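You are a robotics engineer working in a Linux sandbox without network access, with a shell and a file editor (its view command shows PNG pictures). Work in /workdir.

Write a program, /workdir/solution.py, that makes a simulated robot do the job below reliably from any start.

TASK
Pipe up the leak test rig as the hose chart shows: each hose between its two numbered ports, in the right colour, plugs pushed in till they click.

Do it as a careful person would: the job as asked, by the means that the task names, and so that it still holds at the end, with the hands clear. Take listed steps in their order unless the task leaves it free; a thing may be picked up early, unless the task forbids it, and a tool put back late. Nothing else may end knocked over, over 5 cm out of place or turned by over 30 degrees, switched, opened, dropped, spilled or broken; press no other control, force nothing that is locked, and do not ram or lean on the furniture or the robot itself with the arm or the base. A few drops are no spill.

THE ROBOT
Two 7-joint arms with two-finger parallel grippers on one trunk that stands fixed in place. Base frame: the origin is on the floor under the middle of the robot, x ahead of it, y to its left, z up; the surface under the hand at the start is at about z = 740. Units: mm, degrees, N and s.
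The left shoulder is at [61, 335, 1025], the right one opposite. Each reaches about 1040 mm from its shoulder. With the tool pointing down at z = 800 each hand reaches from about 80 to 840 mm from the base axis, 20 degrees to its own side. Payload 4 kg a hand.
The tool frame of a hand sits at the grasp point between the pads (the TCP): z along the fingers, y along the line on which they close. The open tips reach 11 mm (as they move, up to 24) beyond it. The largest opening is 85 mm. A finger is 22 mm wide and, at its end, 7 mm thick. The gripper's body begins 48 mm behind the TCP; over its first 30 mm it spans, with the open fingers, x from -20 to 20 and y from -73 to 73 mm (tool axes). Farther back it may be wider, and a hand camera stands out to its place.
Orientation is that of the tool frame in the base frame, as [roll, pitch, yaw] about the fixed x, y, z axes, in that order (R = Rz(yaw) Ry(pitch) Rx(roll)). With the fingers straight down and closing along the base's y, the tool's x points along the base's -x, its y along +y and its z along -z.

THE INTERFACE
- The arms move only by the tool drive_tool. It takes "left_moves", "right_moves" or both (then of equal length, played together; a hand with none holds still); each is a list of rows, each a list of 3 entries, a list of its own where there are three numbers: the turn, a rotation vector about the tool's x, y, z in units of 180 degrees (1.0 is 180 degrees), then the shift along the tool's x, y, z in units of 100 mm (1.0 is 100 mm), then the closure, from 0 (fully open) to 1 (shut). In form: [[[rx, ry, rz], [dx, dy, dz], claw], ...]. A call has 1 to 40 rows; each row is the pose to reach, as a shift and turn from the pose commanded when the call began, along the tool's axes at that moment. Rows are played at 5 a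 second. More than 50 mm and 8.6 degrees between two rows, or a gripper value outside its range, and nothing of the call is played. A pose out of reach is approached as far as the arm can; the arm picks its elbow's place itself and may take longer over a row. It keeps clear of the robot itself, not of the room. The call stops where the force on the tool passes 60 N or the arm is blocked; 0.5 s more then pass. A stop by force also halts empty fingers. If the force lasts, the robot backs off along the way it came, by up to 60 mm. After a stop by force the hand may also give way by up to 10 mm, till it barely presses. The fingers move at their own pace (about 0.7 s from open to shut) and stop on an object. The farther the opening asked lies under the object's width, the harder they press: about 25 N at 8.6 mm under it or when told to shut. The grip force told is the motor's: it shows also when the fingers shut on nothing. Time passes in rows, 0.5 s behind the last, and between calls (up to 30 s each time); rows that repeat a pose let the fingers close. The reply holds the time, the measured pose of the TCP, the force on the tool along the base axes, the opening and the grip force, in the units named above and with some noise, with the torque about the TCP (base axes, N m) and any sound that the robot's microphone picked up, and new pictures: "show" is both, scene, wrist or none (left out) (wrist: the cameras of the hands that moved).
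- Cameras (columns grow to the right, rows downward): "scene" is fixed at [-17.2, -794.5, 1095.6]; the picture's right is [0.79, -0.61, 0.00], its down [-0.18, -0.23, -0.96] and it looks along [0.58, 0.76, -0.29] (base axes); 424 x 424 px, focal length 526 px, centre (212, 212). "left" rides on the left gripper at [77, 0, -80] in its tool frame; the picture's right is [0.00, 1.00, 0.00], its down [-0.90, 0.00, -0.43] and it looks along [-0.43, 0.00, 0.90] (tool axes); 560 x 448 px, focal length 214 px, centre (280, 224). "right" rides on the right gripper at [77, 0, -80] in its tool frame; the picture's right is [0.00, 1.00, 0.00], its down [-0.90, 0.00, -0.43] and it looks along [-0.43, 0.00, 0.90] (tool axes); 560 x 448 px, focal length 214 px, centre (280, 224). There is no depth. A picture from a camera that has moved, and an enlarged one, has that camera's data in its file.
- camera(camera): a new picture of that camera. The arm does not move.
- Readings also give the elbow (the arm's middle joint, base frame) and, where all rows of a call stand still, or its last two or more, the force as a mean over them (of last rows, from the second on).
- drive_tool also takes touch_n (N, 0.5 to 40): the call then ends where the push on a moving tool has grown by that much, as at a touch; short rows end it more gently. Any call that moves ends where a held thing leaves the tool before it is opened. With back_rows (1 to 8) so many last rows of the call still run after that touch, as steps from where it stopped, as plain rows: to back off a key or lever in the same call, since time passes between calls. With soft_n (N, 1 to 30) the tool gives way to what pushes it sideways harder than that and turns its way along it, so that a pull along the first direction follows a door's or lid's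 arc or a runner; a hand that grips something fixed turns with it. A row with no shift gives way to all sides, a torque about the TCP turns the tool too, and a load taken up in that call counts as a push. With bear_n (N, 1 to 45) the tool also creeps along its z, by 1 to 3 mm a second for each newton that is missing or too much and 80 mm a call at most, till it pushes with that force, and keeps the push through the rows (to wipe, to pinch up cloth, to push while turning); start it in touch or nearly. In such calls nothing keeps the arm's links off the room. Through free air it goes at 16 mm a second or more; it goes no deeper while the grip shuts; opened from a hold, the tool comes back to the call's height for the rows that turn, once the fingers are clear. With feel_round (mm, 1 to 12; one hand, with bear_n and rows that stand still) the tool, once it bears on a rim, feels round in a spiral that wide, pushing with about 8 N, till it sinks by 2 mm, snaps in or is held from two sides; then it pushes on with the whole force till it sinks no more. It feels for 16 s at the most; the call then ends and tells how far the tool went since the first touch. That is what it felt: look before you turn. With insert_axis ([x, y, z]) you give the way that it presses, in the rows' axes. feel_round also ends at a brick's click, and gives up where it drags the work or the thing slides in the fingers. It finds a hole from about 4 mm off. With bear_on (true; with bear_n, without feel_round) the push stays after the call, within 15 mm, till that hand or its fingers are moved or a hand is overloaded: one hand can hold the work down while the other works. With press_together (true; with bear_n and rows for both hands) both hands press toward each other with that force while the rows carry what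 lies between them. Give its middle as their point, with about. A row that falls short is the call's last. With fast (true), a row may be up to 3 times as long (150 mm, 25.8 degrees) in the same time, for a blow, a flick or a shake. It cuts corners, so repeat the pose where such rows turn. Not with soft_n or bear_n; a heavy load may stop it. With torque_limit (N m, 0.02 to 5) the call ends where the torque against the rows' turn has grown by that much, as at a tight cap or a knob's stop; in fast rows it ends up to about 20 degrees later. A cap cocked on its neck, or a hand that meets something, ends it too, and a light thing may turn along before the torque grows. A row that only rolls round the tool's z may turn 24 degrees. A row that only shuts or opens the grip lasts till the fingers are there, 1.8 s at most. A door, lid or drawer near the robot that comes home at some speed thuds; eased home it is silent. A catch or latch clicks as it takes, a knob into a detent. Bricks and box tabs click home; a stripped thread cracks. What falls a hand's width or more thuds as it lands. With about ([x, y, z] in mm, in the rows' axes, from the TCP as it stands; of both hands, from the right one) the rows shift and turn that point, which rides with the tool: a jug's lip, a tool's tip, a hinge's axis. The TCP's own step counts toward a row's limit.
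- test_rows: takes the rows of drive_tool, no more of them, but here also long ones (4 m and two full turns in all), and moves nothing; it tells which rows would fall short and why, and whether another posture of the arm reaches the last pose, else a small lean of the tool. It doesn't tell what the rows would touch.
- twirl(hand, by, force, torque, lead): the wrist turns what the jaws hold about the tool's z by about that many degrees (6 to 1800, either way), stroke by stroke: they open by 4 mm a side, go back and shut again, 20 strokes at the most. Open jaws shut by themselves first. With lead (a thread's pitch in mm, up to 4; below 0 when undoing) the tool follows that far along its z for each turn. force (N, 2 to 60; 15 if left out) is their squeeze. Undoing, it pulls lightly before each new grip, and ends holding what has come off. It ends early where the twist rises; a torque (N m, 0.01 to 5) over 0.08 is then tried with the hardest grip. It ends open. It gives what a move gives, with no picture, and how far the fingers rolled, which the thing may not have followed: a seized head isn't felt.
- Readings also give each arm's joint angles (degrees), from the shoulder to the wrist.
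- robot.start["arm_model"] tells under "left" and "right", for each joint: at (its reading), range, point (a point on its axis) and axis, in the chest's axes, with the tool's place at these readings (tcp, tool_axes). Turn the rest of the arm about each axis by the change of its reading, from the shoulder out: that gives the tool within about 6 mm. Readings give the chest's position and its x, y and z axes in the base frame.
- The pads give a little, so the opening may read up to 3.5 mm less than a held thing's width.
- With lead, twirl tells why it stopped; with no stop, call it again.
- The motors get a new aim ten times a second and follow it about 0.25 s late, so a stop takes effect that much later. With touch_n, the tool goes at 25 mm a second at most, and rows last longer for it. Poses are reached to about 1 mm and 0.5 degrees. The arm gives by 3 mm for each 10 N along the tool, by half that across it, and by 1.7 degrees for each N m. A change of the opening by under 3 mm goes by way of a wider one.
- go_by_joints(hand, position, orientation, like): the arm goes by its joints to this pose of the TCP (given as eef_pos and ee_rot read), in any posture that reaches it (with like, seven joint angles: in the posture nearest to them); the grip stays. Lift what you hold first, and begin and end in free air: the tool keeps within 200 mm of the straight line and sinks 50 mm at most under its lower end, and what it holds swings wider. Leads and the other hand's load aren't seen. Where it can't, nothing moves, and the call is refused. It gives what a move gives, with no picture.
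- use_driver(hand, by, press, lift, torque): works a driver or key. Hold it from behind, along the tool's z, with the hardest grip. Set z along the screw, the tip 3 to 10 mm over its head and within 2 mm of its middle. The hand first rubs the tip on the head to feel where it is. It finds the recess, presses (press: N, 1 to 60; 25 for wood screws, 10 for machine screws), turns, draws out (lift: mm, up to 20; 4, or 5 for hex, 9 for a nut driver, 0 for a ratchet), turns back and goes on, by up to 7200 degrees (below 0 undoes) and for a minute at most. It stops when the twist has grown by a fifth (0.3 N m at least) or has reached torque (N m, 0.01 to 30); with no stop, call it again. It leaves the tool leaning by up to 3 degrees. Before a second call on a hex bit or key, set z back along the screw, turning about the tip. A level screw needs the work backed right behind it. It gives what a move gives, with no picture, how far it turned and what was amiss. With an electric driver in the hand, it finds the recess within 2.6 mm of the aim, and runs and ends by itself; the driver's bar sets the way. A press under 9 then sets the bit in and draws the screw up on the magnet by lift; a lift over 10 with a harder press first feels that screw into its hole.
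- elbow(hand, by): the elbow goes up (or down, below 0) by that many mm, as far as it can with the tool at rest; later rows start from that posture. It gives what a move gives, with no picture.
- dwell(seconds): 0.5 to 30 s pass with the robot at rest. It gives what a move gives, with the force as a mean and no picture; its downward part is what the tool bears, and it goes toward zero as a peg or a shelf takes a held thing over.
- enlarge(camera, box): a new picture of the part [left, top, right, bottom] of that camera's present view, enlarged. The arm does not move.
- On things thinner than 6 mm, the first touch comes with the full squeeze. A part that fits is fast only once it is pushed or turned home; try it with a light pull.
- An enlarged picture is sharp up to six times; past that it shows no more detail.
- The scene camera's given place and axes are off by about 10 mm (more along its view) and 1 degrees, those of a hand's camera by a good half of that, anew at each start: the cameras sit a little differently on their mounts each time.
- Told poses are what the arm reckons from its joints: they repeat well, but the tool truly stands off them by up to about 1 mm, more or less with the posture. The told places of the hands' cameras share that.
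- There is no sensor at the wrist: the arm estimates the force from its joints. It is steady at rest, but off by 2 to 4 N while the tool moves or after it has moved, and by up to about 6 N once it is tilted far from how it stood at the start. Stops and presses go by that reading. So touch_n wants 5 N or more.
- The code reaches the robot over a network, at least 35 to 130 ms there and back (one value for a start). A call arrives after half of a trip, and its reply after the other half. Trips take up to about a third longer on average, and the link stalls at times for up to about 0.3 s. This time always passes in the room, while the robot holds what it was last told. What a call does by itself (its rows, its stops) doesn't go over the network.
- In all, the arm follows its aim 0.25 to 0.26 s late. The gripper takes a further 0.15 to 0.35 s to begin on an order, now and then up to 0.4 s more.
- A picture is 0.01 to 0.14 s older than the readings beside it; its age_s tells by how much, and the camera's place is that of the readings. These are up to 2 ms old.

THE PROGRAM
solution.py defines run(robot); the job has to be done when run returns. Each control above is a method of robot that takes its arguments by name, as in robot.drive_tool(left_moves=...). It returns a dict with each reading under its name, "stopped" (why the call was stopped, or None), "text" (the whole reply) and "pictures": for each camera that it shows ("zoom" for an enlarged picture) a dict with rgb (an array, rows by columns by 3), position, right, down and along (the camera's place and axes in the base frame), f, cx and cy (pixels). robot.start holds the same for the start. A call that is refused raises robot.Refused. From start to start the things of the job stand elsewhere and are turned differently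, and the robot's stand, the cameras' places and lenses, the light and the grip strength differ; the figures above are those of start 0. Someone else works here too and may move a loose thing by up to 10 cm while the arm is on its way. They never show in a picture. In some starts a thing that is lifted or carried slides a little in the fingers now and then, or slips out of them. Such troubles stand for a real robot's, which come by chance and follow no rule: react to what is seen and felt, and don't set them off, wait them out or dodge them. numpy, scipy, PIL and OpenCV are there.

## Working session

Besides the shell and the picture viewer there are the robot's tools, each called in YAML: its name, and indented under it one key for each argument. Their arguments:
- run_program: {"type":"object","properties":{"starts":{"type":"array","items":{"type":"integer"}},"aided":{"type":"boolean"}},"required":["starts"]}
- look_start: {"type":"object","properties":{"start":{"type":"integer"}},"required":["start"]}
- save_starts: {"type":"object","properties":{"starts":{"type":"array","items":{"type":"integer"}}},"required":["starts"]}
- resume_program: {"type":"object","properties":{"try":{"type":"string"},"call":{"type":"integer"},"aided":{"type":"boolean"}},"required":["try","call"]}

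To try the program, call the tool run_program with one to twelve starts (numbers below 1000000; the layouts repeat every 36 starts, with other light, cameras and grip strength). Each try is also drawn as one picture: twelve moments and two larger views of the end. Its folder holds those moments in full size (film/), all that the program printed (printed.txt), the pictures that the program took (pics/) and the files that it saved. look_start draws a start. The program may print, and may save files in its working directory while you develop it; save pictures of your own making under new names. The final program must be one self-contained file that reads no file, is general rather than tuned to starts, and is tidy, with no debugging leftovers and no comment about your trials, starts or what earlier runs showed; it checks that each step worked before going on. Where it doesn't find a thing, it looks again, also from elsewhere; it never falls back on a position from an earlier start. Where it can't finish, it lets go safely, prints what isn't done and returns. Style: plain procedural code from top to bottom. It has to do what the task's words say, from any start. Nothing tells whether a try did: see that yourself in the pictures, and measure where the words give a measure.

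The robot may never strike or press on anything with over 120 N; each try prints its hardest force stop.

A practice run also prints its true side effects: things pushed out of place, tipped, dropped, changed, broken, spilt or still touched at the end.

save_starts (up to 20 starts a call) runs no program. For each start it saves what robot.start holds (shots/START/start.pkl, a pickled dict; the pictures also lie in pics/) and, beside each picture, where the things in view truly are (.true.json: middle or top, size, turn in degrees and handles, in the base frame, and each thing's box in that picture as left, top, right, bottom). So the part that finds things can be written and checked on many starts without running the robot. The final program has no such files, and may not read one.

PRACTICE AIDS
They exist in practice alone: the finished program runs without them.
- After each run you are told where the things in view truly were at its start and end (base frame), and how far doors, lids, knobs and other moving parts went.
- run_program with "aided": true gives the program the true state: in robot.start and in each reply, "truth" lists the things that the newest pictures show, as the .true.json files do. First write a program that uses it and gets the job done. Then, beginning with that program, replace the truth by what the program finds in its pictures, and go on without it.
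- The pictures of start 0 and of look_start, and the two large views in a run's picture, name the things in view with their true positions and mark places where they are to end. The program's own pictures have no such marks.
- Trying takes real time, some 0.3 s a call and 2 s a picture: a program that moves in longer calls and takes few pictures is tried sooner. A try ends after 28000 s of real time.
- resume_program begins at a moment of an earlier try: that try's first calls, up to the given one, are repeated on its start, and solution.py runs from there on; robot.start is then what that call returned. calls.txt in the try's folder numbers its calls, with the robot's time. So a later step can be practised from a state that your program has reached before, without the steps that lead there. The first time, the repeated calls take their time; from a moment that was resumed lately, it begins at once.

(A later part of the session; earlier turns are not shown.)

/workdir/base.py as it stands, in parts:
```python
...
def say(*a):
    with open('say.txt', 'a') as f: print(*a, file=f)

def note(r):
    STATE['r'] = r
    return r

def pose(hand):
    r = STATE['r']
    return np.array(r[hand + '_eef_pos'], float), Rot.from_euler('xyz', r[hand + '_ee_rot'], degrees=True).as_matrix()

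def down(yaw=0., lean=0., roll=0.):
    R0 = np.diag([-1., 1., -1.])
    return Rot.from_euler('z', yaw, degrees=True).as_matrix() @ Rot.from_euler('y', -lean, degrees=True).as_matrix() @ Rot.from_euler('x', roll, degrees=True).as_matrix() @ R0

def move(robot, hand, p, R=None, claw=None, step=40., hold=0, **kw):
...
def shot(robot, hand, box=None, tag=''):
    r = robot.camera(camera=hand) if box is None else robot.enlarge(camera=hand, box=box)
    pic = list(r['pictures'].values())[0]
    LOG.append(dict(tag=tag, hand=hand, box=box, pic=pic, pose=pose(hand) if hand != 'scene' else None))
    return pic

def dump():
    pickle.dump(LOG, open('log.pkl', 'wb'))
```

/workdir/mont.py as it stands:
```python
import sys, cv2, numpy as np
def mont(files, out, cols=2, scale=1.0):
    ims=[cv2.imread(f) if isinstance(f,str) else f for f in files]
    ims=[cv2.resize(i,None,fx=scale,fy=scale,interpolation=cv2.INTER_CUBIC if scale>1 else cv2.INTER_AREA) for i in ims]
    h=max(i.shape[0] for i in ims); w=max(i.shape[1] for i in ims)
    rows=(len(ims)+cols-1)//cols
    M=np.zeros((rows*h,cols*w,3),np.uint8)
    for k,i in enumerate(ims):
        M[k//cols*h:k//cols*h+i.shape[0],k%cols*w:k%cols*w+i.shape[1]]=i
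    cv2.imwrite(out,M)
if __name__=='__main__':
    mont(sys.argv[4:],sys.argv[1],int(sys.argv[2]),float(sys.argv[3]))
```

```bash
cd /workdir; d=$(ls -d runs/* | tail -1); cat $d/say.txt | grep -v '^left\|^chest'; cat > show.py <<'E'
import pickle,sys,cv2
from mont import mont
L=pickle.load(open(sys.argv[1]+'/log.pkl','rb'))
idx=eval(sys.argv[2]) if len(sys.argv)>2 else range(len(L))
ims=[]
for k in idx:
    im=cv2.rotate(L[k]['pic']['rgb'][...,::-1].copy(),cv2.ROTATE_180); cv2.putText(im,f"{k} {L[k]['tag']}",(5,20),0,.7,(255,255,255),2); ims.append(im)
mont(ims,'v/a.png',int(sys.argv[3]) if len(sys.argv)>3 else 3,float(sys.argv[4]) if len(sys.argv)>4 else 1)
E
python3 show.py $d
```

```text
t=3.2 left to [ 380.  430. 1030.] err [ 0.2  0.1 -0.3] [-0.2 -0.1 -0. ] F [-2.7, 0.2, -0.7] w 85.2 0.1 None []
t=5.7 right to [ 560. -260.  820.] err [0.  0.3 0.2] [ 0.  -0.  -0.1] F [0.9, 0.7, -0.3] w 42.9 0.1 None []
t=7.6 right to [ 560. -260.  820.] err [0.  0.3 0.3] [ 0.  -0.  -0.1] F [1.1, 0.5, 0.3] w 33.6 0.1 None []
t=9.4 right to [ 560. -260.  820.] err [0.1 0.3 0.3] [ 0.  -0.  -0.1] F [1.4, 0.1, -0.4] w 25.5 0.0 None []
t=11.1 right to [ 560. -260.  820.] err [0.  0.3 0.3] [ 0.  -0.  -0.1] F [1.8, 0.2, -0.5] w 16.8 0.1 None []
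t=12.9 right to [ 560. -260.  820.] err [0.1 0.3 0.3] [ 0.  -0.  -0.1] F [1.3, 0.5, -1.4] w 0.0 19.5 None []
t=14.2 right to [ 560. -260.  775.] err [ 0.   0.4 -0.2] [ 0.  -0.  -0.1] F [0.9, 0.6, -0.2] w 0.0 20.0 None []
t=16.7 right to [ 560. -260.  755.] err [0.4 0.  9.1] [ 0.  -0.  -0.1] F [0.7, 0.3, 0.1] w 0.0 20.3 stopped in row 9 (right hand): the force on the tool changed by as much as was asked; the commanded pose now lies on the row's line, as far along as the tool got ["stopped in row 9 (right hand): the force on the tool changed by as much as was asked; the commanded pose now lies on the row's line, as far along as the tool got"]
time: 17.7
right_eef_pos: [560.7, -260.1, 764.1]
right_ee_rot: [180.0, 0.0, 179.9]
right_ft_force: [1.3, 1.2, -0.8]
right_mean force: [1.19, 0.78, -0.56]
right_moment: [-0.21, 0.15, 0.07]
right_grip_width: 0.0
right_grip_force: 19.8
right_joint angles: [-18.6, 57.0, -46.8, 92.7, 49.8, 53.2, 133.0]
right_elbow: [390.0, -448.9, 1258.2]
t=19.0 right to [ 560. -260.  790.] err [-0.1  0.2 -0.4] [0. 0. 0.] F [0.8, 1.5, -0.8] w 26.1 0.1 None []
t=20.4 right to [ 502.9 -156.2  807.3] err [-0.7  0.6  0.3] [0.  0.  0.2] F [2.3, 0.3, -1.5] w 26.1 0.1 None []
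t=22.8 right to [ 502.9 -156.2  767.3] err [-1.   0.  -0.7] [0.01 0.1  0.3 ] F [1.1, 2.1, -0.1] w 26.1 0.0 None []
t=24.8 right to [ 502.9 -156.2  767.3] err [-1.  -0.1 -0.5] [0.01 0.1  0.2 ] F [1.1, 1.7, -0.2] w 14.1 24.0 None []
t=25.8 right to [ 502.9 -156.2  802.3] err [-0.7  0.1  0.1] [0.01 0.1  0.2 ] F [1.7, 0.0, -0.2] w 14.1 24.7 None []
t=28.4 right to [539.8  15.5 802.3] err [-1.1  0.2 -0.8] [-0.  -0.4  0. ] F [0.7, 1.0, -0.3] w 14.1 24.9 None []
t=29.3 right to [546.8  15.5 790.3] err [-0.7  0.5 -0.8] [-0.  -0.3  0. ] F [0.7, -1.1, -0.1] w 14.1 24.9 None []
t=30.6 right to [552.8  15.5 790.3] err [-0.9 -0.5 -0.4] [-0.  -0.3  0. ] F [1.2, 0.7, -0.1] w 14.1 24.6 None []
t=31.7 right to [554.8  15.5 790.3] err [-1.4  0.2 -0. ] [-0.  -0.3  0. ] F [0.8, 0.4, -1.2] w 14.1 24.6 None []
t=32.9 right to [556.8  15.5 790.3] err [-1.7  0.1 -1.3] [0. 0. 0.] F [-1.4, -0.1, -1.5] w 14.1 25.0 None []
t=34.0 right to [558.8  15.5 790.3] err [-1.6  0.2 -1.5] [-0.1   0.1  -0.03] F [-1.4, 0.1, -3.4] w 14.1 24.5 None []
t=35.2 right to [560.8  15.5 790.3] err [-2.5  0.2 -1.6] [-0.1   0.1  -0.03] F [-2.2, -1.8, -2.4] w 14.1 25.1 None []
t=36.4 right to [562.8  15.5 790.3] err [-2.2  0.2 -1.5] [-0.   0.1  0.1] F [-2.8, 0.2, -1.8] w 14.1 24.8 None []
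t=37.5 right to [564.8  15.5 790.3] err [-3.   0.3 -1.5] [-0.1   0.2  -0.03] F [-5.0, -0.3, -1.4] w 14.1 24.9 None []
t=38.6 right to [566.8  15.5 790.3] err [-4.3  0.3 -1.6] [-0.1   0.3   0.07] F [-6.9, 0.5, -2.2] w 14.1 24.8 None []
t=39.8 right to [568.8  15.5 790.3] err [-5.8  0.4 -1.5] [-0.19  0.4  -0.05] F [-7.4, -0.3, -0.2] w 14.1 25.0 None []
t=40.9 right to [570.8  15.5 790.3] err [-7.   0.1 -1.4] [-0.19  0.5  -0.05] F [-10.9, -1.2, -0.2] w 14.1 24.7 None []
t=42.1 right to [572.8  15.5 790.3] err [-5.2  0.3 -1.5] [-0.1   0.4   0.07] F [-7.0, -1.7, -1.1] w 14.1 24.5 None ['heard: snap']
t=43.2 right to [574.8  15.5 790.3] err [-7.1  0.4 -1.5] [-0.19  0.5   0.05] F [-9.2, -2.9, -0.6] w 14.1 24.8 None []
t=44.6 right to [567.7  15.9 788.8] err [-0.7  0.5  0.3] [ 0.  -0.1  0.1] F [1.6, 0.1, -1.4] w 26.1 0.1 None []
t=45.6 right to [562.7  15.9 838.8] err [-1.3 -0.1  0.5] [ 0.  -0.1  0.2] F [1.3, 0.1, -0.8] w 26.1 0.0 None []
t=47.2 right to [ 480. -100.  950.] err [-0.9  0.7  0.2] [ 0.1  -0.4   0.18] F [1.1, -0.4, -1.6] w 26.1 0.1 None []
```

View /workdir/v/a.png

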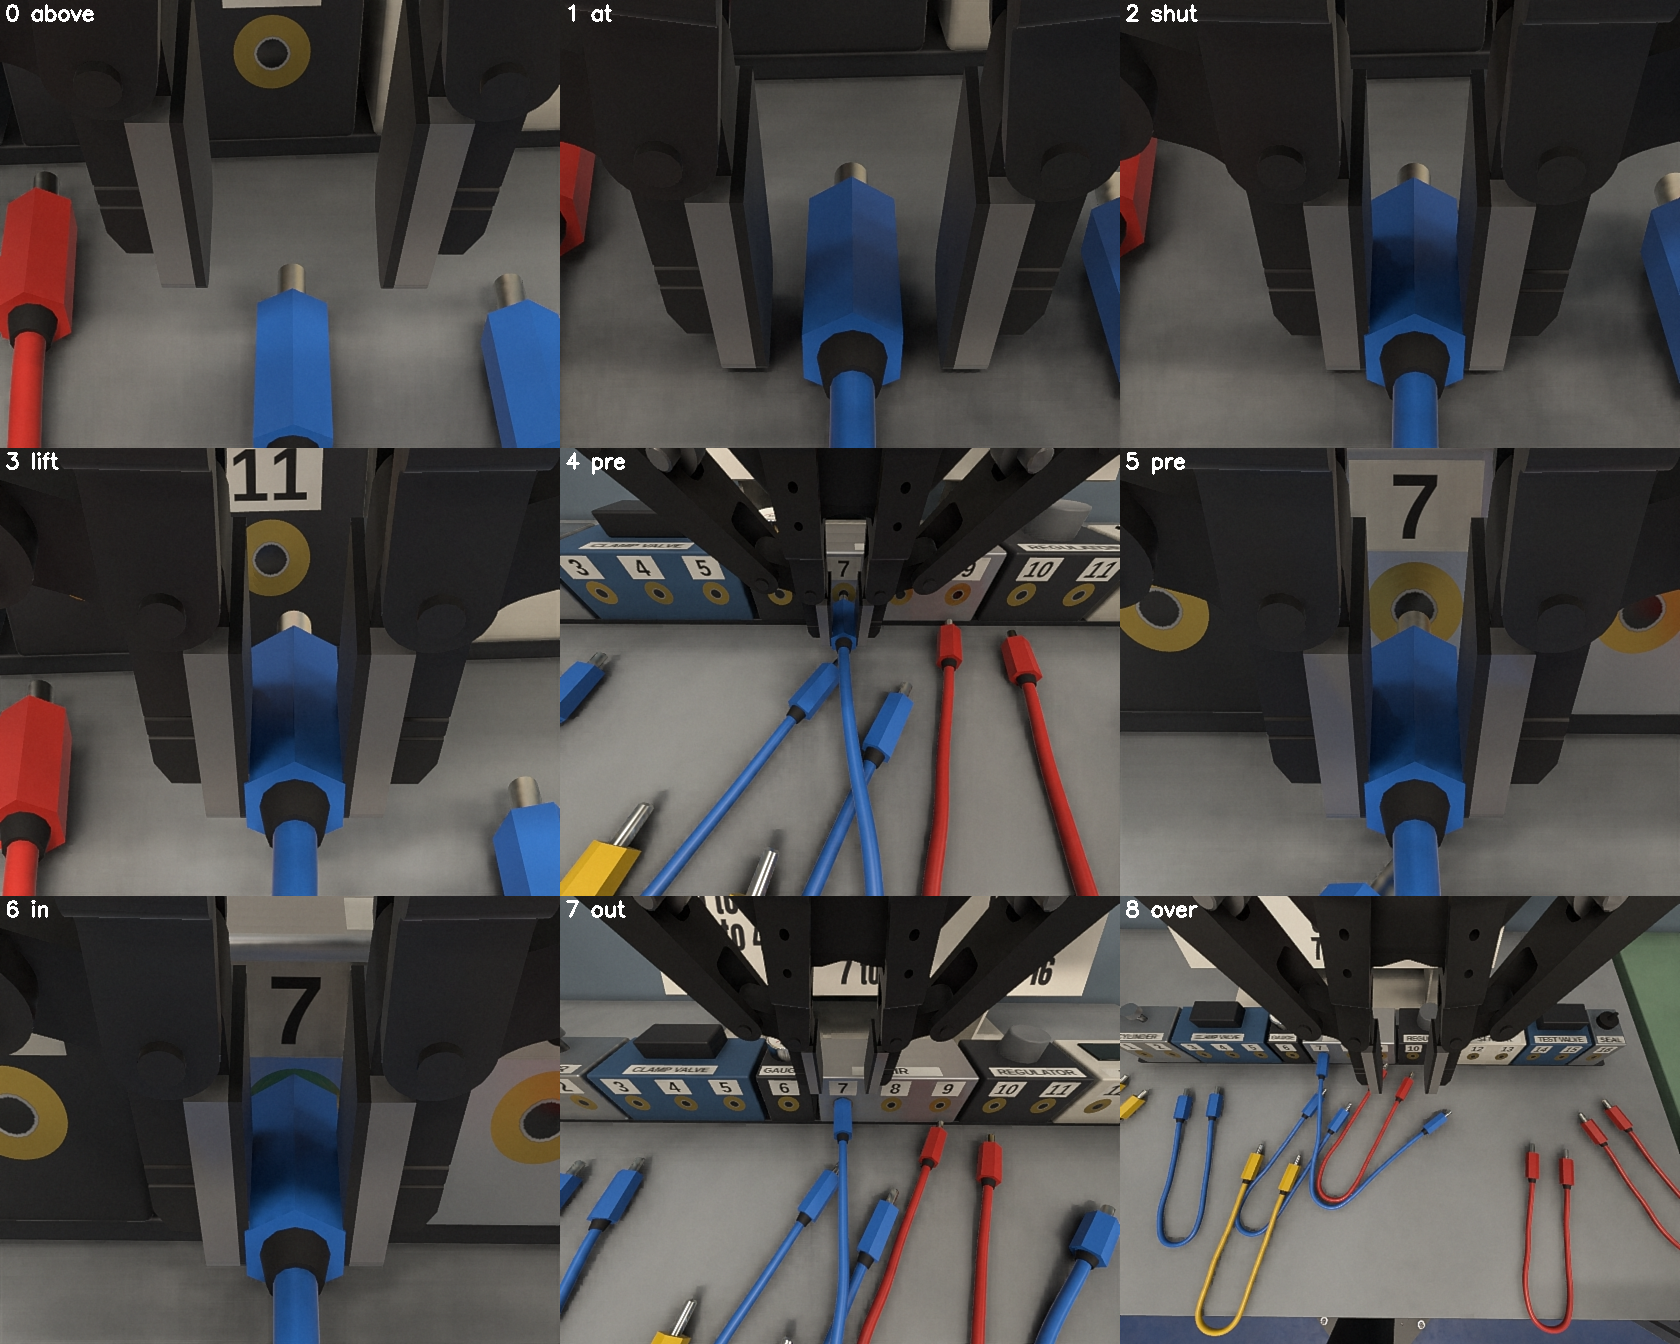

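```bash
cd /workdir; cat > e4.py <<'E'
import os
def pick(robot, h, xy, yaw, back=6, z=748., claw=.7, deep=20):
    a = np.array([np.cos(np.radians(yaw)), np.sin(np.radians(yaw)), 0])
    g = np.array([*xy, z]) - back * a
    R = down(yaw, 15)
    tcp = g - R[:, 2] * deep
    move(robot, h, tcp + [0, 0, 40], R, claw=claw)
    move(robot, h, tcp, touch_n=10)
    move(robot, h, tcp, claw=1., hold=2)
    return tcp
def run(robot):
    note(robot.start)
    say(os.getcwd())
    s = int(os.getcwd().split('start')[-1]) if 'start' in os.getcwd() else -1
    if s < 0:
        s = int(abs(robot.start['pictures']['scene']['rgb'].sum())) % 3 * 36
    say(s, robot.start['pictures']['scene']['position'])
    h = 'right'
    move(robot, 'left', [380, 430, 1030], down(0, 0))
    R = down(0, 15)
    if s == 0:
        tcp = pick(robot, h, (514, -157), -4)
        move(robot, h, tcp + [0, 0, 35])
        tcp = np.array([593., -157.5, 770.5]) - [33, 0, 0] - R[:, 2] * 20
        for dy, dz in ((2, 0), (3, 0), (4, 0), (5, 0), (0, 2), (0, 3), (0, 4), (0, -3), (0,-4)):
            say('offset', dy, dz)
            move(robot, h, tcp + [-8, dy, dz], R)
            move(robot, h, tcp + [6, dy, dz], R, touch_n=12, step=3, hold=2)
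        move(robot, h, tcp + [-8, 0, 0], R)
        move(robot, h, tcp + [25, 0, 0], R, touch_n=20, step=3)
        p, _ = pose(h)
        for k in range(0, 24, 2):
            move(robot, h, p - [k, 0, 0], R, hold=2)
    if s == 36:
        tcp = pick(robot, h, (514, -157), -4)
        move(robot, 'left', [400, 150, 830], down(-90, 50))
        for z in (40, 80, 130, 200, 280, 350, 200, 80, 25):
            move(robot, h, tcp + [0, 0, z], step=20)
            shot(robot, 'scene', None, str(z))
    if s == 72:
        move(robot, h, [480, -150, 950], down(0, -10)); shot(robot, h, None, 'before')
        tcp = pick(robot, h, (514, -157), -4, back=45, z=743., deep=24.5, claw=.8)
        shot(robot, h, None, 'hose')
        move(robot, h, tcp + [0, 0, 30]); shot(robot, 'scene', None, 'hose up')
        move(robot, h, tcp + [0, 25, 30]); move(robot, h, tcp + [0, 25, 2]); move(robot, h, tcp + [0, 25, 2], claw=.8); move(robot, h, tcp + [0, 25, 50])
        move(robot, h, [480, -150, 950], down(0, -10)); shot(robot, h, None, 'after')
        move(robot, h, [506, -202, 795], down(-4, 0), claw=1.)
        move(robot, h, [506, -202, 770], touch_n=8, step=3)
        p, _ = pose(h)
        move(robot, h, p + [0, 0, -2], hold=1)
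        move(robot, h, p + [0, -25, -2], step=5)
        move(robot, h, p + [0, -25, 50])
        move(robot, h, [480, -150, 950], down(0, -10), claw=0); shot(robot, h, None, 'after drag')
        tcp = pick(robot, h, (329, -168), -90, back=0, z=743., deep=24.5, claw=.8)
        for z in (60, 150, 250):
            move(robot, h, tcp + [0, 0, z]); shot(robot, 'scene', None, 'bend up')
    dump()
E
cat base.py e4.py > solution.py
cat > last.sh <<'E'
#!/bin/bash
n=$(ls runs | tail -1 | cut -d_ -f1); echo runs/${n}_start$1
E
chmod +x last.sh
```

```text
(no output)
```

run_program:
  starts: [0,36,72]

```text
start 0: the program ran to its end; ended at 52 s after 37 calls; force stops 0; side effects: hose blue7 a is still touched; picture: runs/007_start0/film.png
truly, at the start (base frame, mm): yellow hose middle [440.0, 382.0, 744.0]; yellow hose plug middle [546.0, 341.0, 748.0], turned -123.0 degrees; yellow hose plug middle [521.0, 302.0, 748.0], turned -123.0 degrees; yellow hose middle [321.0, 102.0, 746.0]; yellow hose plug middle [436.0, 103.0, 749.0], turned -100.0 degrees; yellow hose plug middle [422.0, 50.0, 749.0], turned -105.0 degrees; blue hose middle [411.0, 194.0, 744.0]; blue hose plug middle [520.0, 225.0, 748.0], turned -86.0 degrees; blue hose plug middle [524.0, 179.0, 748.0], turned -86.0 degrees; blue hose middle [418.0, 66.0, 744.0]; blue hose plug middle [525.0, 30.0, 748.0], turned -121.0 degrees; blue hose plug middle [503.0, -10.0, 748.0], turned -120.0 degrees; blue hose middle [400.0, -171.0, 744.0]; blue hose plug middle [514.0, -157.0, 748.0], turned -94.0 degrees; blue hose plug middle [509.0, -202.0, 748.0], turned -94.0 degrees; red hose middle [437.0, -87.0, 744.0]
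truly, at the end (base frame, mm): yellow hose middle [440.0, 382.0, 744.0]; yellow hose plug middle [546.0, 341.0, 748.0], turned -123.0 degrees; yellow hose plug middle [521.0, 302.0, 748.0], turned -123.0 degrees; yellow hose middle [321.0, 102.0, 746.0]; yellow hose plug middle [436.0, 103.0, 749.0], turned -100.0 degrees; yellow hose plug middle [422.0, 50.0, 749.0], turned -105.0 degrees; blue hose middle [411.0, 194.0, 744.0]; blue hose plug middle [520.0, 225.0, 748.0], turned -86.0 degrees; blue hose plug middle [524.0, 179.0, 748.0], turned -86.0 degrees; blue hose middle [418.0, 66.0, 744.0]; blue hose plug middle [525.0, 30.0, 748.0], turned -121.0 degrees; blue hose plug middle [503.0, -10.0, 748.0], turned -120.0 degrees; blue hose middle [450.0, -185.0, 750.0]; blue hose plug middle [559.0, -157.0, 771.0], turned -90.0 degrees; blue hose plug middle [561.0, -228.0, 748.0], turned -99.0 degrees; red hose middle [437.0, -87.0, 744.0]

start 36: the program ran to its end; ended at 27 s after 23 calls; force stops 0; side effects: mp pin1 is still touched; hose blue7 a is still touched; picture: runs/007_start36/film.png
truly, at the start (base frame, mm): yellow hose middle [440.0, 382.0, 744.0]; yellow hose plug middle [546.0, 341.0, 748.0], turned -123.0 degrees; yellow hose plug middle [521.0, 302.0, 748.0], turned -123.0 degrees; yellow hose middle [321.0, 102.0, 746.0]; yellow hose plug middle [436.0, 103.0, 749.0], turned -100.0 degrees; yellow hose plug middle [422.0, 50.0, 749.0], turned -105.0 degrees; blue hose middle [411.0, 194.0, 744.0]; blue hose plug middle [521.0, 225.0, 748.0], turned -86.0 degrees; blue hose plug middle [524.0, 179.0, 748.0], turned -86.0 degrees; blue hose middle [418.0, 66.0, 744.0]; blue hose plug middle [525.0, 30.0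, 748.0], turned -121.0 degrees; blue hose plug middle [503.0, -10.0, 748.0], turned -120.0 degrees; blue hose middle [400.0, -172.0, 744.0]; blue hose plug middle [514.0, -157.0, 748.0], turned -94.0 degrees; blue hose plug middle [509.0, -202.0, 748.0], turned -94.0 degrees; red hose middle [437.0, -87.0, 744.0]
truly, at the end (base frame, mm): yellow hose middle [440.0, 382.0, 744.0]; yellow hose plug middle [546.0, 341.0, 748.0], turned -123.0 degrees; yellow hose plug middle [521.0, 302.0, 748.0], turned -123.0 degrees; yellow hose middle [321.0, 102.0, 746.0]; yellow hose plug middle [436.0, 103.0, 749.0], turned -100.0 degrees; yellow hose plug middle [422.0, 50.0, 749.0], turned -105.0 degrees; blue hose middle [411.0, 194.0, 744.0]; blue hose plug middle [521.0, 225.0, 748.0], turned -86.0 degrees; blue hose plug middle [524.0, 179.0, 748.0], turned -86.0 degrees; blue hose middle [418.0, 66.0, 744.0]; blue hose plug middle [525.0, 30.0, 748.0], turned -121.0 degrees; blue hose plug middle [503.0, -10.0, 748.0], turned -120.0 degrees; blue hose middle [400.0, -178.0, 751.0]; blue hose plug middle [514.0, -156.0, 773.0], turned -94.0 degrees; blue hose plug middle [501.0, -246.0, 748.0], turned -111.0 degrees; red hose middle [437.0, -87.0, 744.0]

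start 72: the program ran to its end; ended at 36 s after 31 calls; force stops 0; side effects: hose blue7 is still touched; picture: runs/007_start72/film.png
truly, at the start (base frame, mm): yellow hose middle [440.0, 382.0, 744.0]; yellow hose plug middle [546.0, 341.0, 748.0], turned -123.0 degrees; yellow hose plug middle [521.0, 302.0, 748.0], turned -123.0 degrees; yellow hose middle [321.0, 102.0, 746.0]; yellow hose plug middle [436.0, 103.0, 749.0], turned -100.0 degrees; yellow hose plug middle [422.0, 50.0, 749.0], turned -105.0 degrees; blue hose middle [411.0, 194.0, 744.0]; blue hose plug middle [520.0, 225.0, 748.0], turned -86.0 degrees; blue hose plug middle [524.0, 179.0, 748.0], turned -86.0 degrees; blue hose middle [418.0, 66.0, 744.0]; blue hose plug middle [525.0, 30.0, 748.0], turned -121.0 degrees; blue hose plug middle [503.0, -10.0, 748.0], turned -120.0 degrees; blue hose middle [400.0, -171.0, 744.0]; blue hose plug middle [514.0, -157.0, 748.0], turned -94.0 degrees; blue hose plug middle [509.0, -202.0, 748.0], turned -94.0 degrees; red hose middle [437.0, -87.0, 744.0]
truly, at the end (base frame, mm): yellow hose middle [440.0, 382.0, 744.0]; yellow hose plug middle [546.0, 341.0, 748.0], turned -123.0 degrees; yellow hose plug middle [521.0, 302.0, 748.0], turned -123.0 degrees; yellow hose middle [321.0, 102.0, 746.0]; yellow hose plug middle [436.0, 103.0, 749.0], turned -100.0 degrees; yellow hose plug middle [422.0, 50.0, 749.0], turned -105.0 degrees; blue hose middle [411.0, 194.0, 744.0]; blue hose plug middle [520.0, 225.0, 748.0], turned -86.0 degrees; blue hose plug middle [524.0, 179.0, 748.0], turned -86.0 degrees; blue hose middle [418.0, 66.0, 744.0]; blue hose plug middle [525.0, 30.0, 748.0], turned -121.0 degrees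; blue hose plug middle [503.0, -10.0, 748.0], turned -120.0 degrees; blue hose middle [349.0, -166.0, 918.0]; blue hose plug middle [392.0, -163.0, 810.0], turned -93.0 degrees; blue hose plug middle [368.0, -208.0, 817.0], turned -94.0 degrees; red hose middle [437.0, -87.0, 744.0]
```

```bash
cd /workdir; for s in 0 36 72; do cut -c1-150 $(./last.sh $s)/say.txt | sed 's/stopped in row/ST/; s/(right hand): the force.*//' | awk '{gsub(/ +/," ")}1' | (if [ $s = 36 ]; then head -3; else cat; fi); done
```

```text
/workdir/runs/007_start0
0 [ -17.2 -794.5 1095.6]
t=3.2 left to [ 380. 430. 1030.] err [ 0.2 0.1 -0.3] [-0.2 -0.1 -0. ] F [-2.7, 0.2, -0.7] w 85.2 0.1 None []
t=5.5 right to [ 502.9 -156.2 807.3] err [-1. 0.4 -0.2] [0.01 0.1 0.1 ] F [1.7, 0.3, 0.0] w 25.5 0.0 None []
t=7.6 right to [ 502.9 -156.2 767.3] err [-0.3 0.5 -0.2] [0.01 0.1 0.1 ] F [1.0, 0.7, -0.1] w 25.5 0.1 None []
t=9.4 right to [ 502.9 -156.2 767.3] err [-0.3 0.5 -0.1] [0.01 0.1 0.1 ] F [1.2, -0.3, -0.7] w 14.1 24.8 None []
t=10.1 right to [ 502.9 -156.2 802.3] err [-0.2 -0.3 -0. ] [-0. -0. 0.1] F [2.2, -0.7, -1.3] w 14.1 24.1 None []
offset 2 0
t=11.2 right to [ 546.8 -155.5 789.8] err [-0.4 0.2 -0.9] [-0. -0.1 0. ] F [0.3, 1.2, -2.0] w 14.1 25.0 None []
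t=13.1 right to [ 560.8 -155.5 789.8] err [-2. -1.5 -0.7] [-0.19 0.1 -0.35] F [-3.9, -0.8, -1.9] w 14.1 24.6 None []
offset 3 0
t=13.9 right to [ 546.8 -154.5 789.8] err [ 1.3 -0.1 0.3] [-0. -0.3 -0.1] F [2.5, 0.6, -0.4] w 14.1 25.1 None []
t=15.8 right to [ 560.8 -154.5 789.8] err [-6.3 0.3 -0. ] [-0.1 0.3 0.07] F [0.9, 0.7, -2.0] w 14.1 24.3 ST 7 (right hand): the forc
offset 4 0
t=16.5 right to [ 546.8 -153.5 789.8] err [ 0.6 0. -0. ] [-0.1 0.3 0.07] F [1.7, 0.1, -1.3] w 14.1 24.8 None []
t=18.4 right to [ 560.8 -153.5 789.8] err [-6.2 -0.1 -0.7] [-0.19 0.5 0.15] F [-0.2, 1.5, -0.7] w 14.1 24.7 ST 7 (right hand): the for
offset 5 0
t=19.2 right to [ 546.8 -152.5 789.8] err [0.1 0.2 0.6] [-0.19 -0.3 0.15] F [0.5, 1.9, -1.3] w 14.1 24.6 None []
t=21.2 right to [ 560.8 -152.5 789.8] err [-6.4 0.6 -0. ] [-0.29 0.3 0.22] F [1.0, 0.3, -0.2] w 14.1 24.8 ST 7 (right hand): the forc
offset 0 2
t=22.0 right to [ 546.8 -157.5 791.8] err [ 0.2 -0.3 0.3] [0.1 0. 0.13] F [2.7, 2.5, -0.7] w 14.1 25.5 None []
t=23.9 right to [ 560.8 -157.5 791.8] err [-1.9 -0.2 -2.4] [-0. 0.6 0.2] F [-1.8, 1.3, -3.1] w 14.1 24.4 None []
offset 0 3
t=24.7 right to [ 546.8 -157.5 792.8] err [ 0.3 -0.2 0.3] [ 0.1 -0.1 0.23] F [0.9, 1.0, -0.9] w 14.1 24.3 None []
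t=26.6 right to [ 560.8 -157.5 792.8] err [-6. 0. -0.7] [-0.1 0.7 0.27] F [-9.6, -0.3, 1.4] w 14.1 24.6 None []
offset 0 4
t=27.4 right to [ 546.8 -157.5 793.8] err [ 0.6 -0.1 0.2] [0.1 0. 0.23] F [1.1, 1.1, -0.8] w 14.1 24.3 None []
t=29.3 right to [ 560.8 -157.5 793.8] err [-6. 0.1 -0.7] [-0.1 0.7 0.27] F [-9.5, -1.4, 0.7] w 14.1 24.8 None []
offset 0 -3
t=30.1 right to [ 546.8 -157.5 786.8] err [0.4 0. 0.4] [-0. 0. 0.2] F [1.3, 0.8, -0.2] w 14.1 24.8 None []
t=32.0 right to [ 560.8 -157.5 786.8] err [-5.1 0. 1.4] [-0. 0.3 0.3] F [-9.3, -0.8, 5.1] w 14.1 25.0 None []
offset 0 -4
t=32.8 right to [ 546.8 -157.5 785.8] err [ 0.3 -0.1 -0. ] [-0. 0. 0.3] F [1.6, 0.0, -0.7] w 14.1 24.4 None []
t=34.7 right to [ 560.8 -157.5 785.8] err [-6.1 0. -0.4] [-0.1 0.7 0.27] F [-9.5, -1.0, 2.1] w 14.1 24.8 None []
t=35.5 right to [ 546.8 -157.5 789.8] err [ 0.5 -0.2 0.4] [0.1 0. 0.23] F [1.9, 1.7, -2.1] w 14.1 25.0 None []
t=38.6 right to [ 579.8 -157.5 789.8] err [-11.2 -0.1 -1. ] [-0.1 0.6 0.27] F [-0.7, 1.4, -1.5] w 14.1 24.7 ST 11 (right hand): the
t=39.7 right to [ 568.6 -157.6 788.8] err [-0.3 0.1 -0.4] [ 0.1 -0.2 0.03] F [0.5, 2.7, -1.9] w 14.1 24.7 None []
t=40.9 right to [ 566.6 -157.6 788.8] err [ 1.7 0.1 -0.5] [ 0.19 -0.4 -0.05] F [3.8, 2.8, -4.0] w 14.1 24.5 None []
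t=42.0 right to [ 564.6 -157.6 788.8] err [ 3.6 0.1 -0.5] [ 0.19 -0.5 -0.05] F [7.4, 2.6, -5.4] w 14.1 24.8 None []
t=43.2 right to [ 562.6 -157.6 788.8] err [ 5.4 0.2 -0.4] [ 0.19 -0.7 -0.25] F [11.4, 1.6, -7.4] w 14.1 25.0 None []
t=44.3 right to [ 560.6 -157.6 788.8] err [ 6.1 0.2 -0.4] [ 0.19 -0.7 -0.15] F [10.4, 1.7, -8.2] w 14.1 24.7 None []
t=45.5 right to [ 558.6 -157.6 788.8] err [ 5.9 -0.3 -0.4] [ 0.19 -0.7 -0.15] F [10.9, 2.7, -6.9] w 14.1 24.8 None []
t=46.6 right to [ 556.6 -157.6 788.8] err [ 2.7 0.1 -0.2] [ 0.1 -0.5 -0.07] F [3.8, 1.9, -4.7] w 14.1 25.1 None []
t=47.8 right to [ 554.6 -157.6 788.8] err [0.8 0.2 0.6] [-0. -0.5 -0.1] F [1.2, 0.0, -1.2] w 14.1 24.8 None ['heard: pop']
t=48.9 right to [ 552.6 -157.6 788.8] err [ 0.7 -0.3 0.7] [ 0.1 -0.6 -0.07] F [2.7, 1.0, -1.7] w 14.1 24.7 None []
t=50.0 right to [ 550.6 -157.6 788.8] err [0.7 0. 0.9] [ 0.1 -0.6 -0.07] F [1.5, -0.7, -0.3] w 14.1 24.4 None []
t=51.2 right to [ 548.6 -157.6 788.8] err [1.4 0. 0.7] [ 0.1 -0.6 -0.07] F [1.2, 0.0, 0.2] w 14.1 25.2 None []
t=52.3 right to [ 546.6 -157.6 788.8] err [0.9 0.3 0.9] [ 0.1 -0.6 -0.07] F [1.4, 0.1, -0.4] w 14.1 25.0 None []
/workdir/runs/007_start36
36 [ 169.9 667.9 1432. ]
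t=3.1 left to [ 380. 430. 1030.] err [ 0.1 -0.4 0.1] [ 0. -0. -0.] F [0.0, 0.9, -1.1] w 85.2 0.0 None []
/workdir/runs/007_start72
72 [ 34.3 -786.1 1219.9]
t=2.0 left to [ 380. 430. 1030.] err [-0.6 0.4 -0.3] [-0.4 -0.1 -0. ] F [1.7, -1.3, 1.3] w 85.2 0.1 None []
t=3.5 right to [ 480. -150. 950.] err [-0.3 -0.1 -0.2] [-0.1 -0.2 -0.18] F [0.2, -0.2, 0.3] w 85.2 0.1 None []
t=5.2 right to [ 462.8 -153.4 806.7] err [-0.8 0.6 0. ] [-0.08 0.21 -0.03] F [-0.3, 0.4, -0.8] w 17.2 0.1 None []
t=7.4 right to [ 462.8 -153.4 766.7] err [-0.8 0.3 0.1] [-0.08 0.21 -0.03] F [-1.4, -0.6, -0.3] w 17.2 0.1 None []
t=9.1 right to [ 462.8 -153.4 766.7] err [-0.1 -0.4 -0.2] [-0.08 0.21 -0.03] F [-1.4, -0.1, -0.5] w 5.6 20.4 None []
t=10.0 right to [ 462.8 -153.4 796.7] err [ 0. -0.2 0.1] [ 0. -0. 0.1] F [-2.7, 1.0, -1.6] w 5.6 21.0 None []
t=10.9 right to [ 462.8 -128.4 796.7] err [-0.1 0.2 0. ] [-0.1 0.01 0.07] F [-1.6, -0.5, -1.7] w 5.6 20.8 None []
t=11.8 right to [ 462.8 -128.4 768.7] err [-1.2 -0.2 0. ] [-0.01 -0.1 0.1 ] F [-0.1, 1.3, -0.1] w 5.6 20.3 None []
t=13.0 right to [ 462.8 -128.4 768.7] err [-1.2 -0.4 0.2] [ 0. -0. 0.1] F [-0.1, 1.3, -0.1] w 17.6 0.0 None []
t=14.0 right to [ 462.8 -128.4 816.7] err [-0.4 0. 1.1] [ 0.09 -0.11 0.13] F [0.3, 0.7, -2.2] w 17.6 0.1 None []
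t=15.6 right to [ 480. -150. 950.] err [-0.6 0. 1.2] [ 0.39 -0.1 -0.07] F [-0.5, 1.0, -0.6] w 17.6 0.0 None []
t=17.3 right to [ 506. -202. 795.] err [-0.6 0.1 0.4] [-0.09 0.21 -0.1 ] F [0.1, -0.3, 0.0] w 0.0 17.1 None []
t=19.7 right to [ 506. -202. 770.] err [0.2 1.2 9.6] [-0.01 -0.2 -0. ] F [-0.2, 0.1, 0.7] w 0.0 16.8 ST 9 
t=20.7 right to [ 506.2 -200.8 777.6] err [-0.4 -1.4 1.6] [0. 0. 0.] F [-0.2, 0.4, 3.4] w 0.0 16.5 None []
t=22.5 right to [ 506.2 -225.8 777.6] err [-0.9 -1. -0.4] [0.01 0.1 0. ] F [-0.1, 2.0, -0.7] w 0.0 17.1 None []
t=23.7 right to [ 506.2 -225.8 829.6] err [-0.6 -1.7 -0.3] [0. 0. 0.] F [0.9, 0.1, -1.2] w 0.0 16.9 None []
t=25.4 right to [ 480. -150. 950.] err [ 0. -1.4 -0.3] [0.2 0.2 0.16] F [0.7, -1.0, -0.4] w 85.2 0.1 None []
t=28.5 right to [ 329. -161.7 806.7] err [-0.7 -1.6 -0.1] [-0.2 0.1 0.17] F [0.7, -0.8, 0.1] w 17.6 0.1 None []
t=30.7 right to [ 329. -161.7 766.7] err [-0.8 -1.1 0.6] [-0.1 0.1 0.27] F [0.1, 0.3, 2.3] w 17.6 0.7 None []
t=32.3 right to [ 329. -161.7 766.7] err [-0.6 -0.8 0.5] [-0.2 -0. 0.4] F [1.3, 0.4, 2.8] w 5.2 21.0 None []
t=33.3 right to [ 329. -161.7 826.7] err [-0.6 -1.1 -0.1] [-0.1 0.19 0.25] F [0.7, -0.7, -1.6] w 5.2 21.1 None []
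t=34.6 right to [ 329. -161.7 916.7] err [-0.1 -1.4 0.7] [-0.1 0.1 0.27] F [0.7, 0.2, -1.6] w 5.2 19.8 None []
t=36.0 right to [ 329. -161.7 1016.7] err [-0.4 -1.7 0.2] [-0.1 0.19 0.25] F [-0.2, 0.1, -1.4] w 5.2 20.3 None []
```

```bash
cd /workdir; grep -n "heard" runs/007_start0/say.txt | cut -c1-60,250-600; python3 - <<'E'
import pickle,cv2
from mont import mont
ims=[]
for s in (36,72):
    L=pickle.load(open(f'runs/007_start{s}/log.pkl','rb'))
    for l in L:
        im=l['pic']['rgb'][...,::-1].copy()
        if l['hand']!='scene': im=cv2.resize(cv2.rotate(im,cv2.ROTATE_180)[:,56:504],(424,424))
        cv2.putText(im,l['tag'],(5,20),0,.7,(255,255,255),2); ims.append(im)
ims=[ims[k] for k in (1,2,3,4,5,8,9,11,12,13,14,15)]
mont(ims,'v/a.png',4)
E
```

```text
36:t=38.6 right to [ 579.8 -157.5  789.8] err [-11.2  -0.1  e, as far along as the tool got ['heard: snap', "stopped in row 11 (right hand): the force on the tool changed by as much as was asked; the commanded pose now lies on the row's line, as far along as the tool got"]
44:t=47.8 right to [ 554.6 -157.6  788.8] err [0.8 0.2 0.6] 
```

View /workdir/v/a.png

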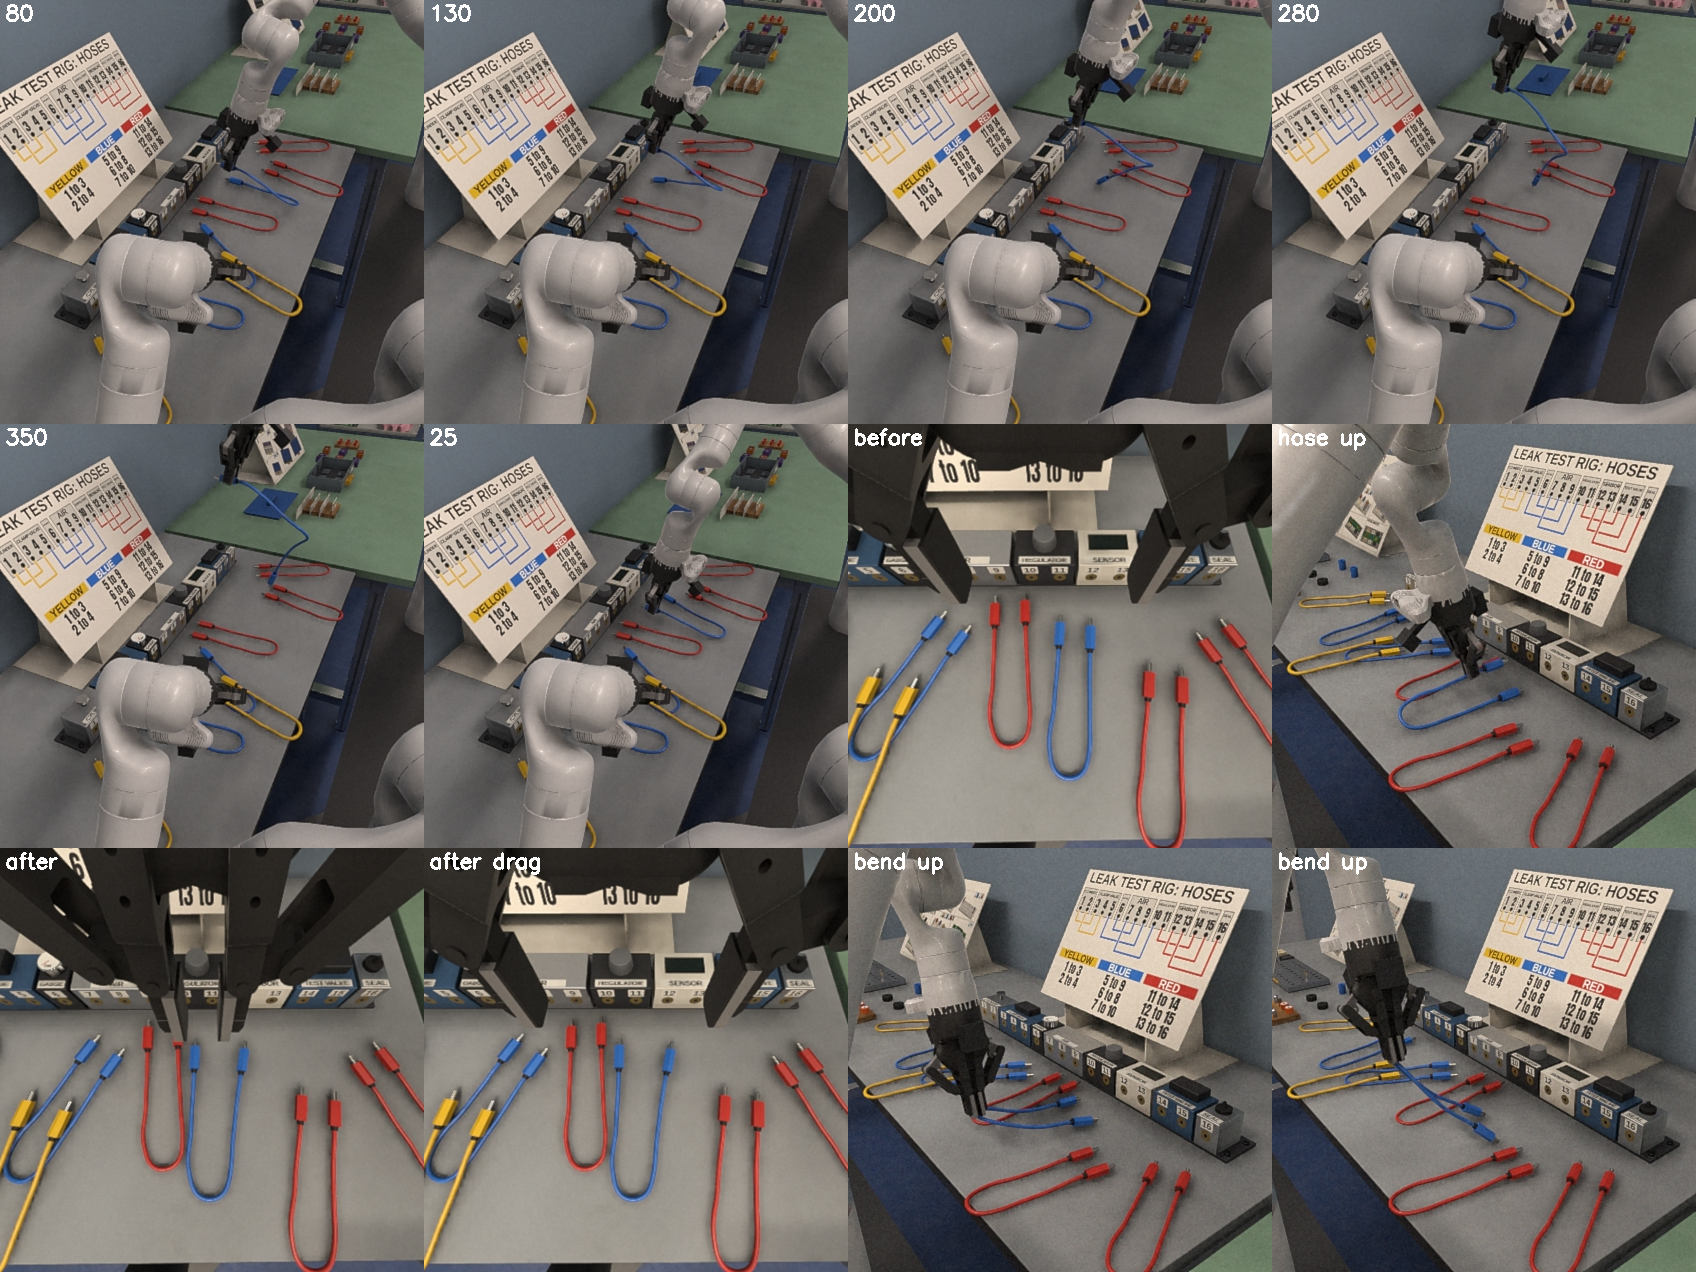

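```bash
cd /workdir
python3 - <<'E'
import pickle,json,numpy as np,cv2
np.set_printoptions(linewidth=200,suppress=True,precision=2)
out={k:[] for k in ('table','red','blue','yellow','floor')}
for s in range(36):
    d=pickle.load(open(f'shots/{s}/start.pkl','rb'))
    for h in ('left','right'):
        p=d['pictures'][h]; im=p['rgb'].astype('f4')[:250]
        px=im.reshape(-1,3); sat=(px.max(1)-px.min(1))/(px.max(1)+1)
        tab=np.median(px[(sat<0.3)&(px.mean(1)>60)],0); out['table'].append(tab)
        q=px/tab; r,g,b=q.T
        for k,m,t in (('red',r-np.maximum(g,b),.55),('blue',b-r,.75),('yellow',np.minimum(r,g*1.3)-b,.7)):
            if (m>t).sum()>100: out[k].append(np.median(q[m>t],0))
        f=(b-r>.15)&(b-r<.5)&(g<.7)
        if f.sum()>3000: out['floor'].append(np.r_[np.median(q[f],0),np.percentile((b-r)[f],95)])
for k,v in out.items():
    v=np.array(v); print(k,len(v),v.min(0),np.median(v,0),v.max(0))
L=pickle.load(open('runs/006_start0/log.pkl','rb'))
from mont import mont
a=L[0]['pic']['rgb'][330:448,220:360,::-1]; b=L[2]['pic']['rgb'][20:300,190:340,::-1]
mont([cv2.resize(a,None,fx=5,fy=5,interpolation=cv2.INTER_CUBIC),cv2.resize(b,None,fx=2.2,fy=2.2,interpolation=cv2.INTER_CUBIC)],'v/a.png',2)
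E
```

```text
table 72 [88. 85. 82.] [117. 118. 109.] [147. 147. 143.]
red 72 [1.04 0.39 0.33] [1.22 0.47 0.44] [1.36 0.57 0.58]
blue 67 [0.36 0.7  1.25] [0.45 0.77 1.37] [0.64 1.04 1.52]
yellow 72 [1.39 1.04 0.34] [1.54 1.22 0.55] [1.65 1.38 0.71]
floor 68 [0.39 0.47 0.67 0.31] [0.51 0.57 0.8  0.35] [0.58 0.65 0.89 0.47]
```

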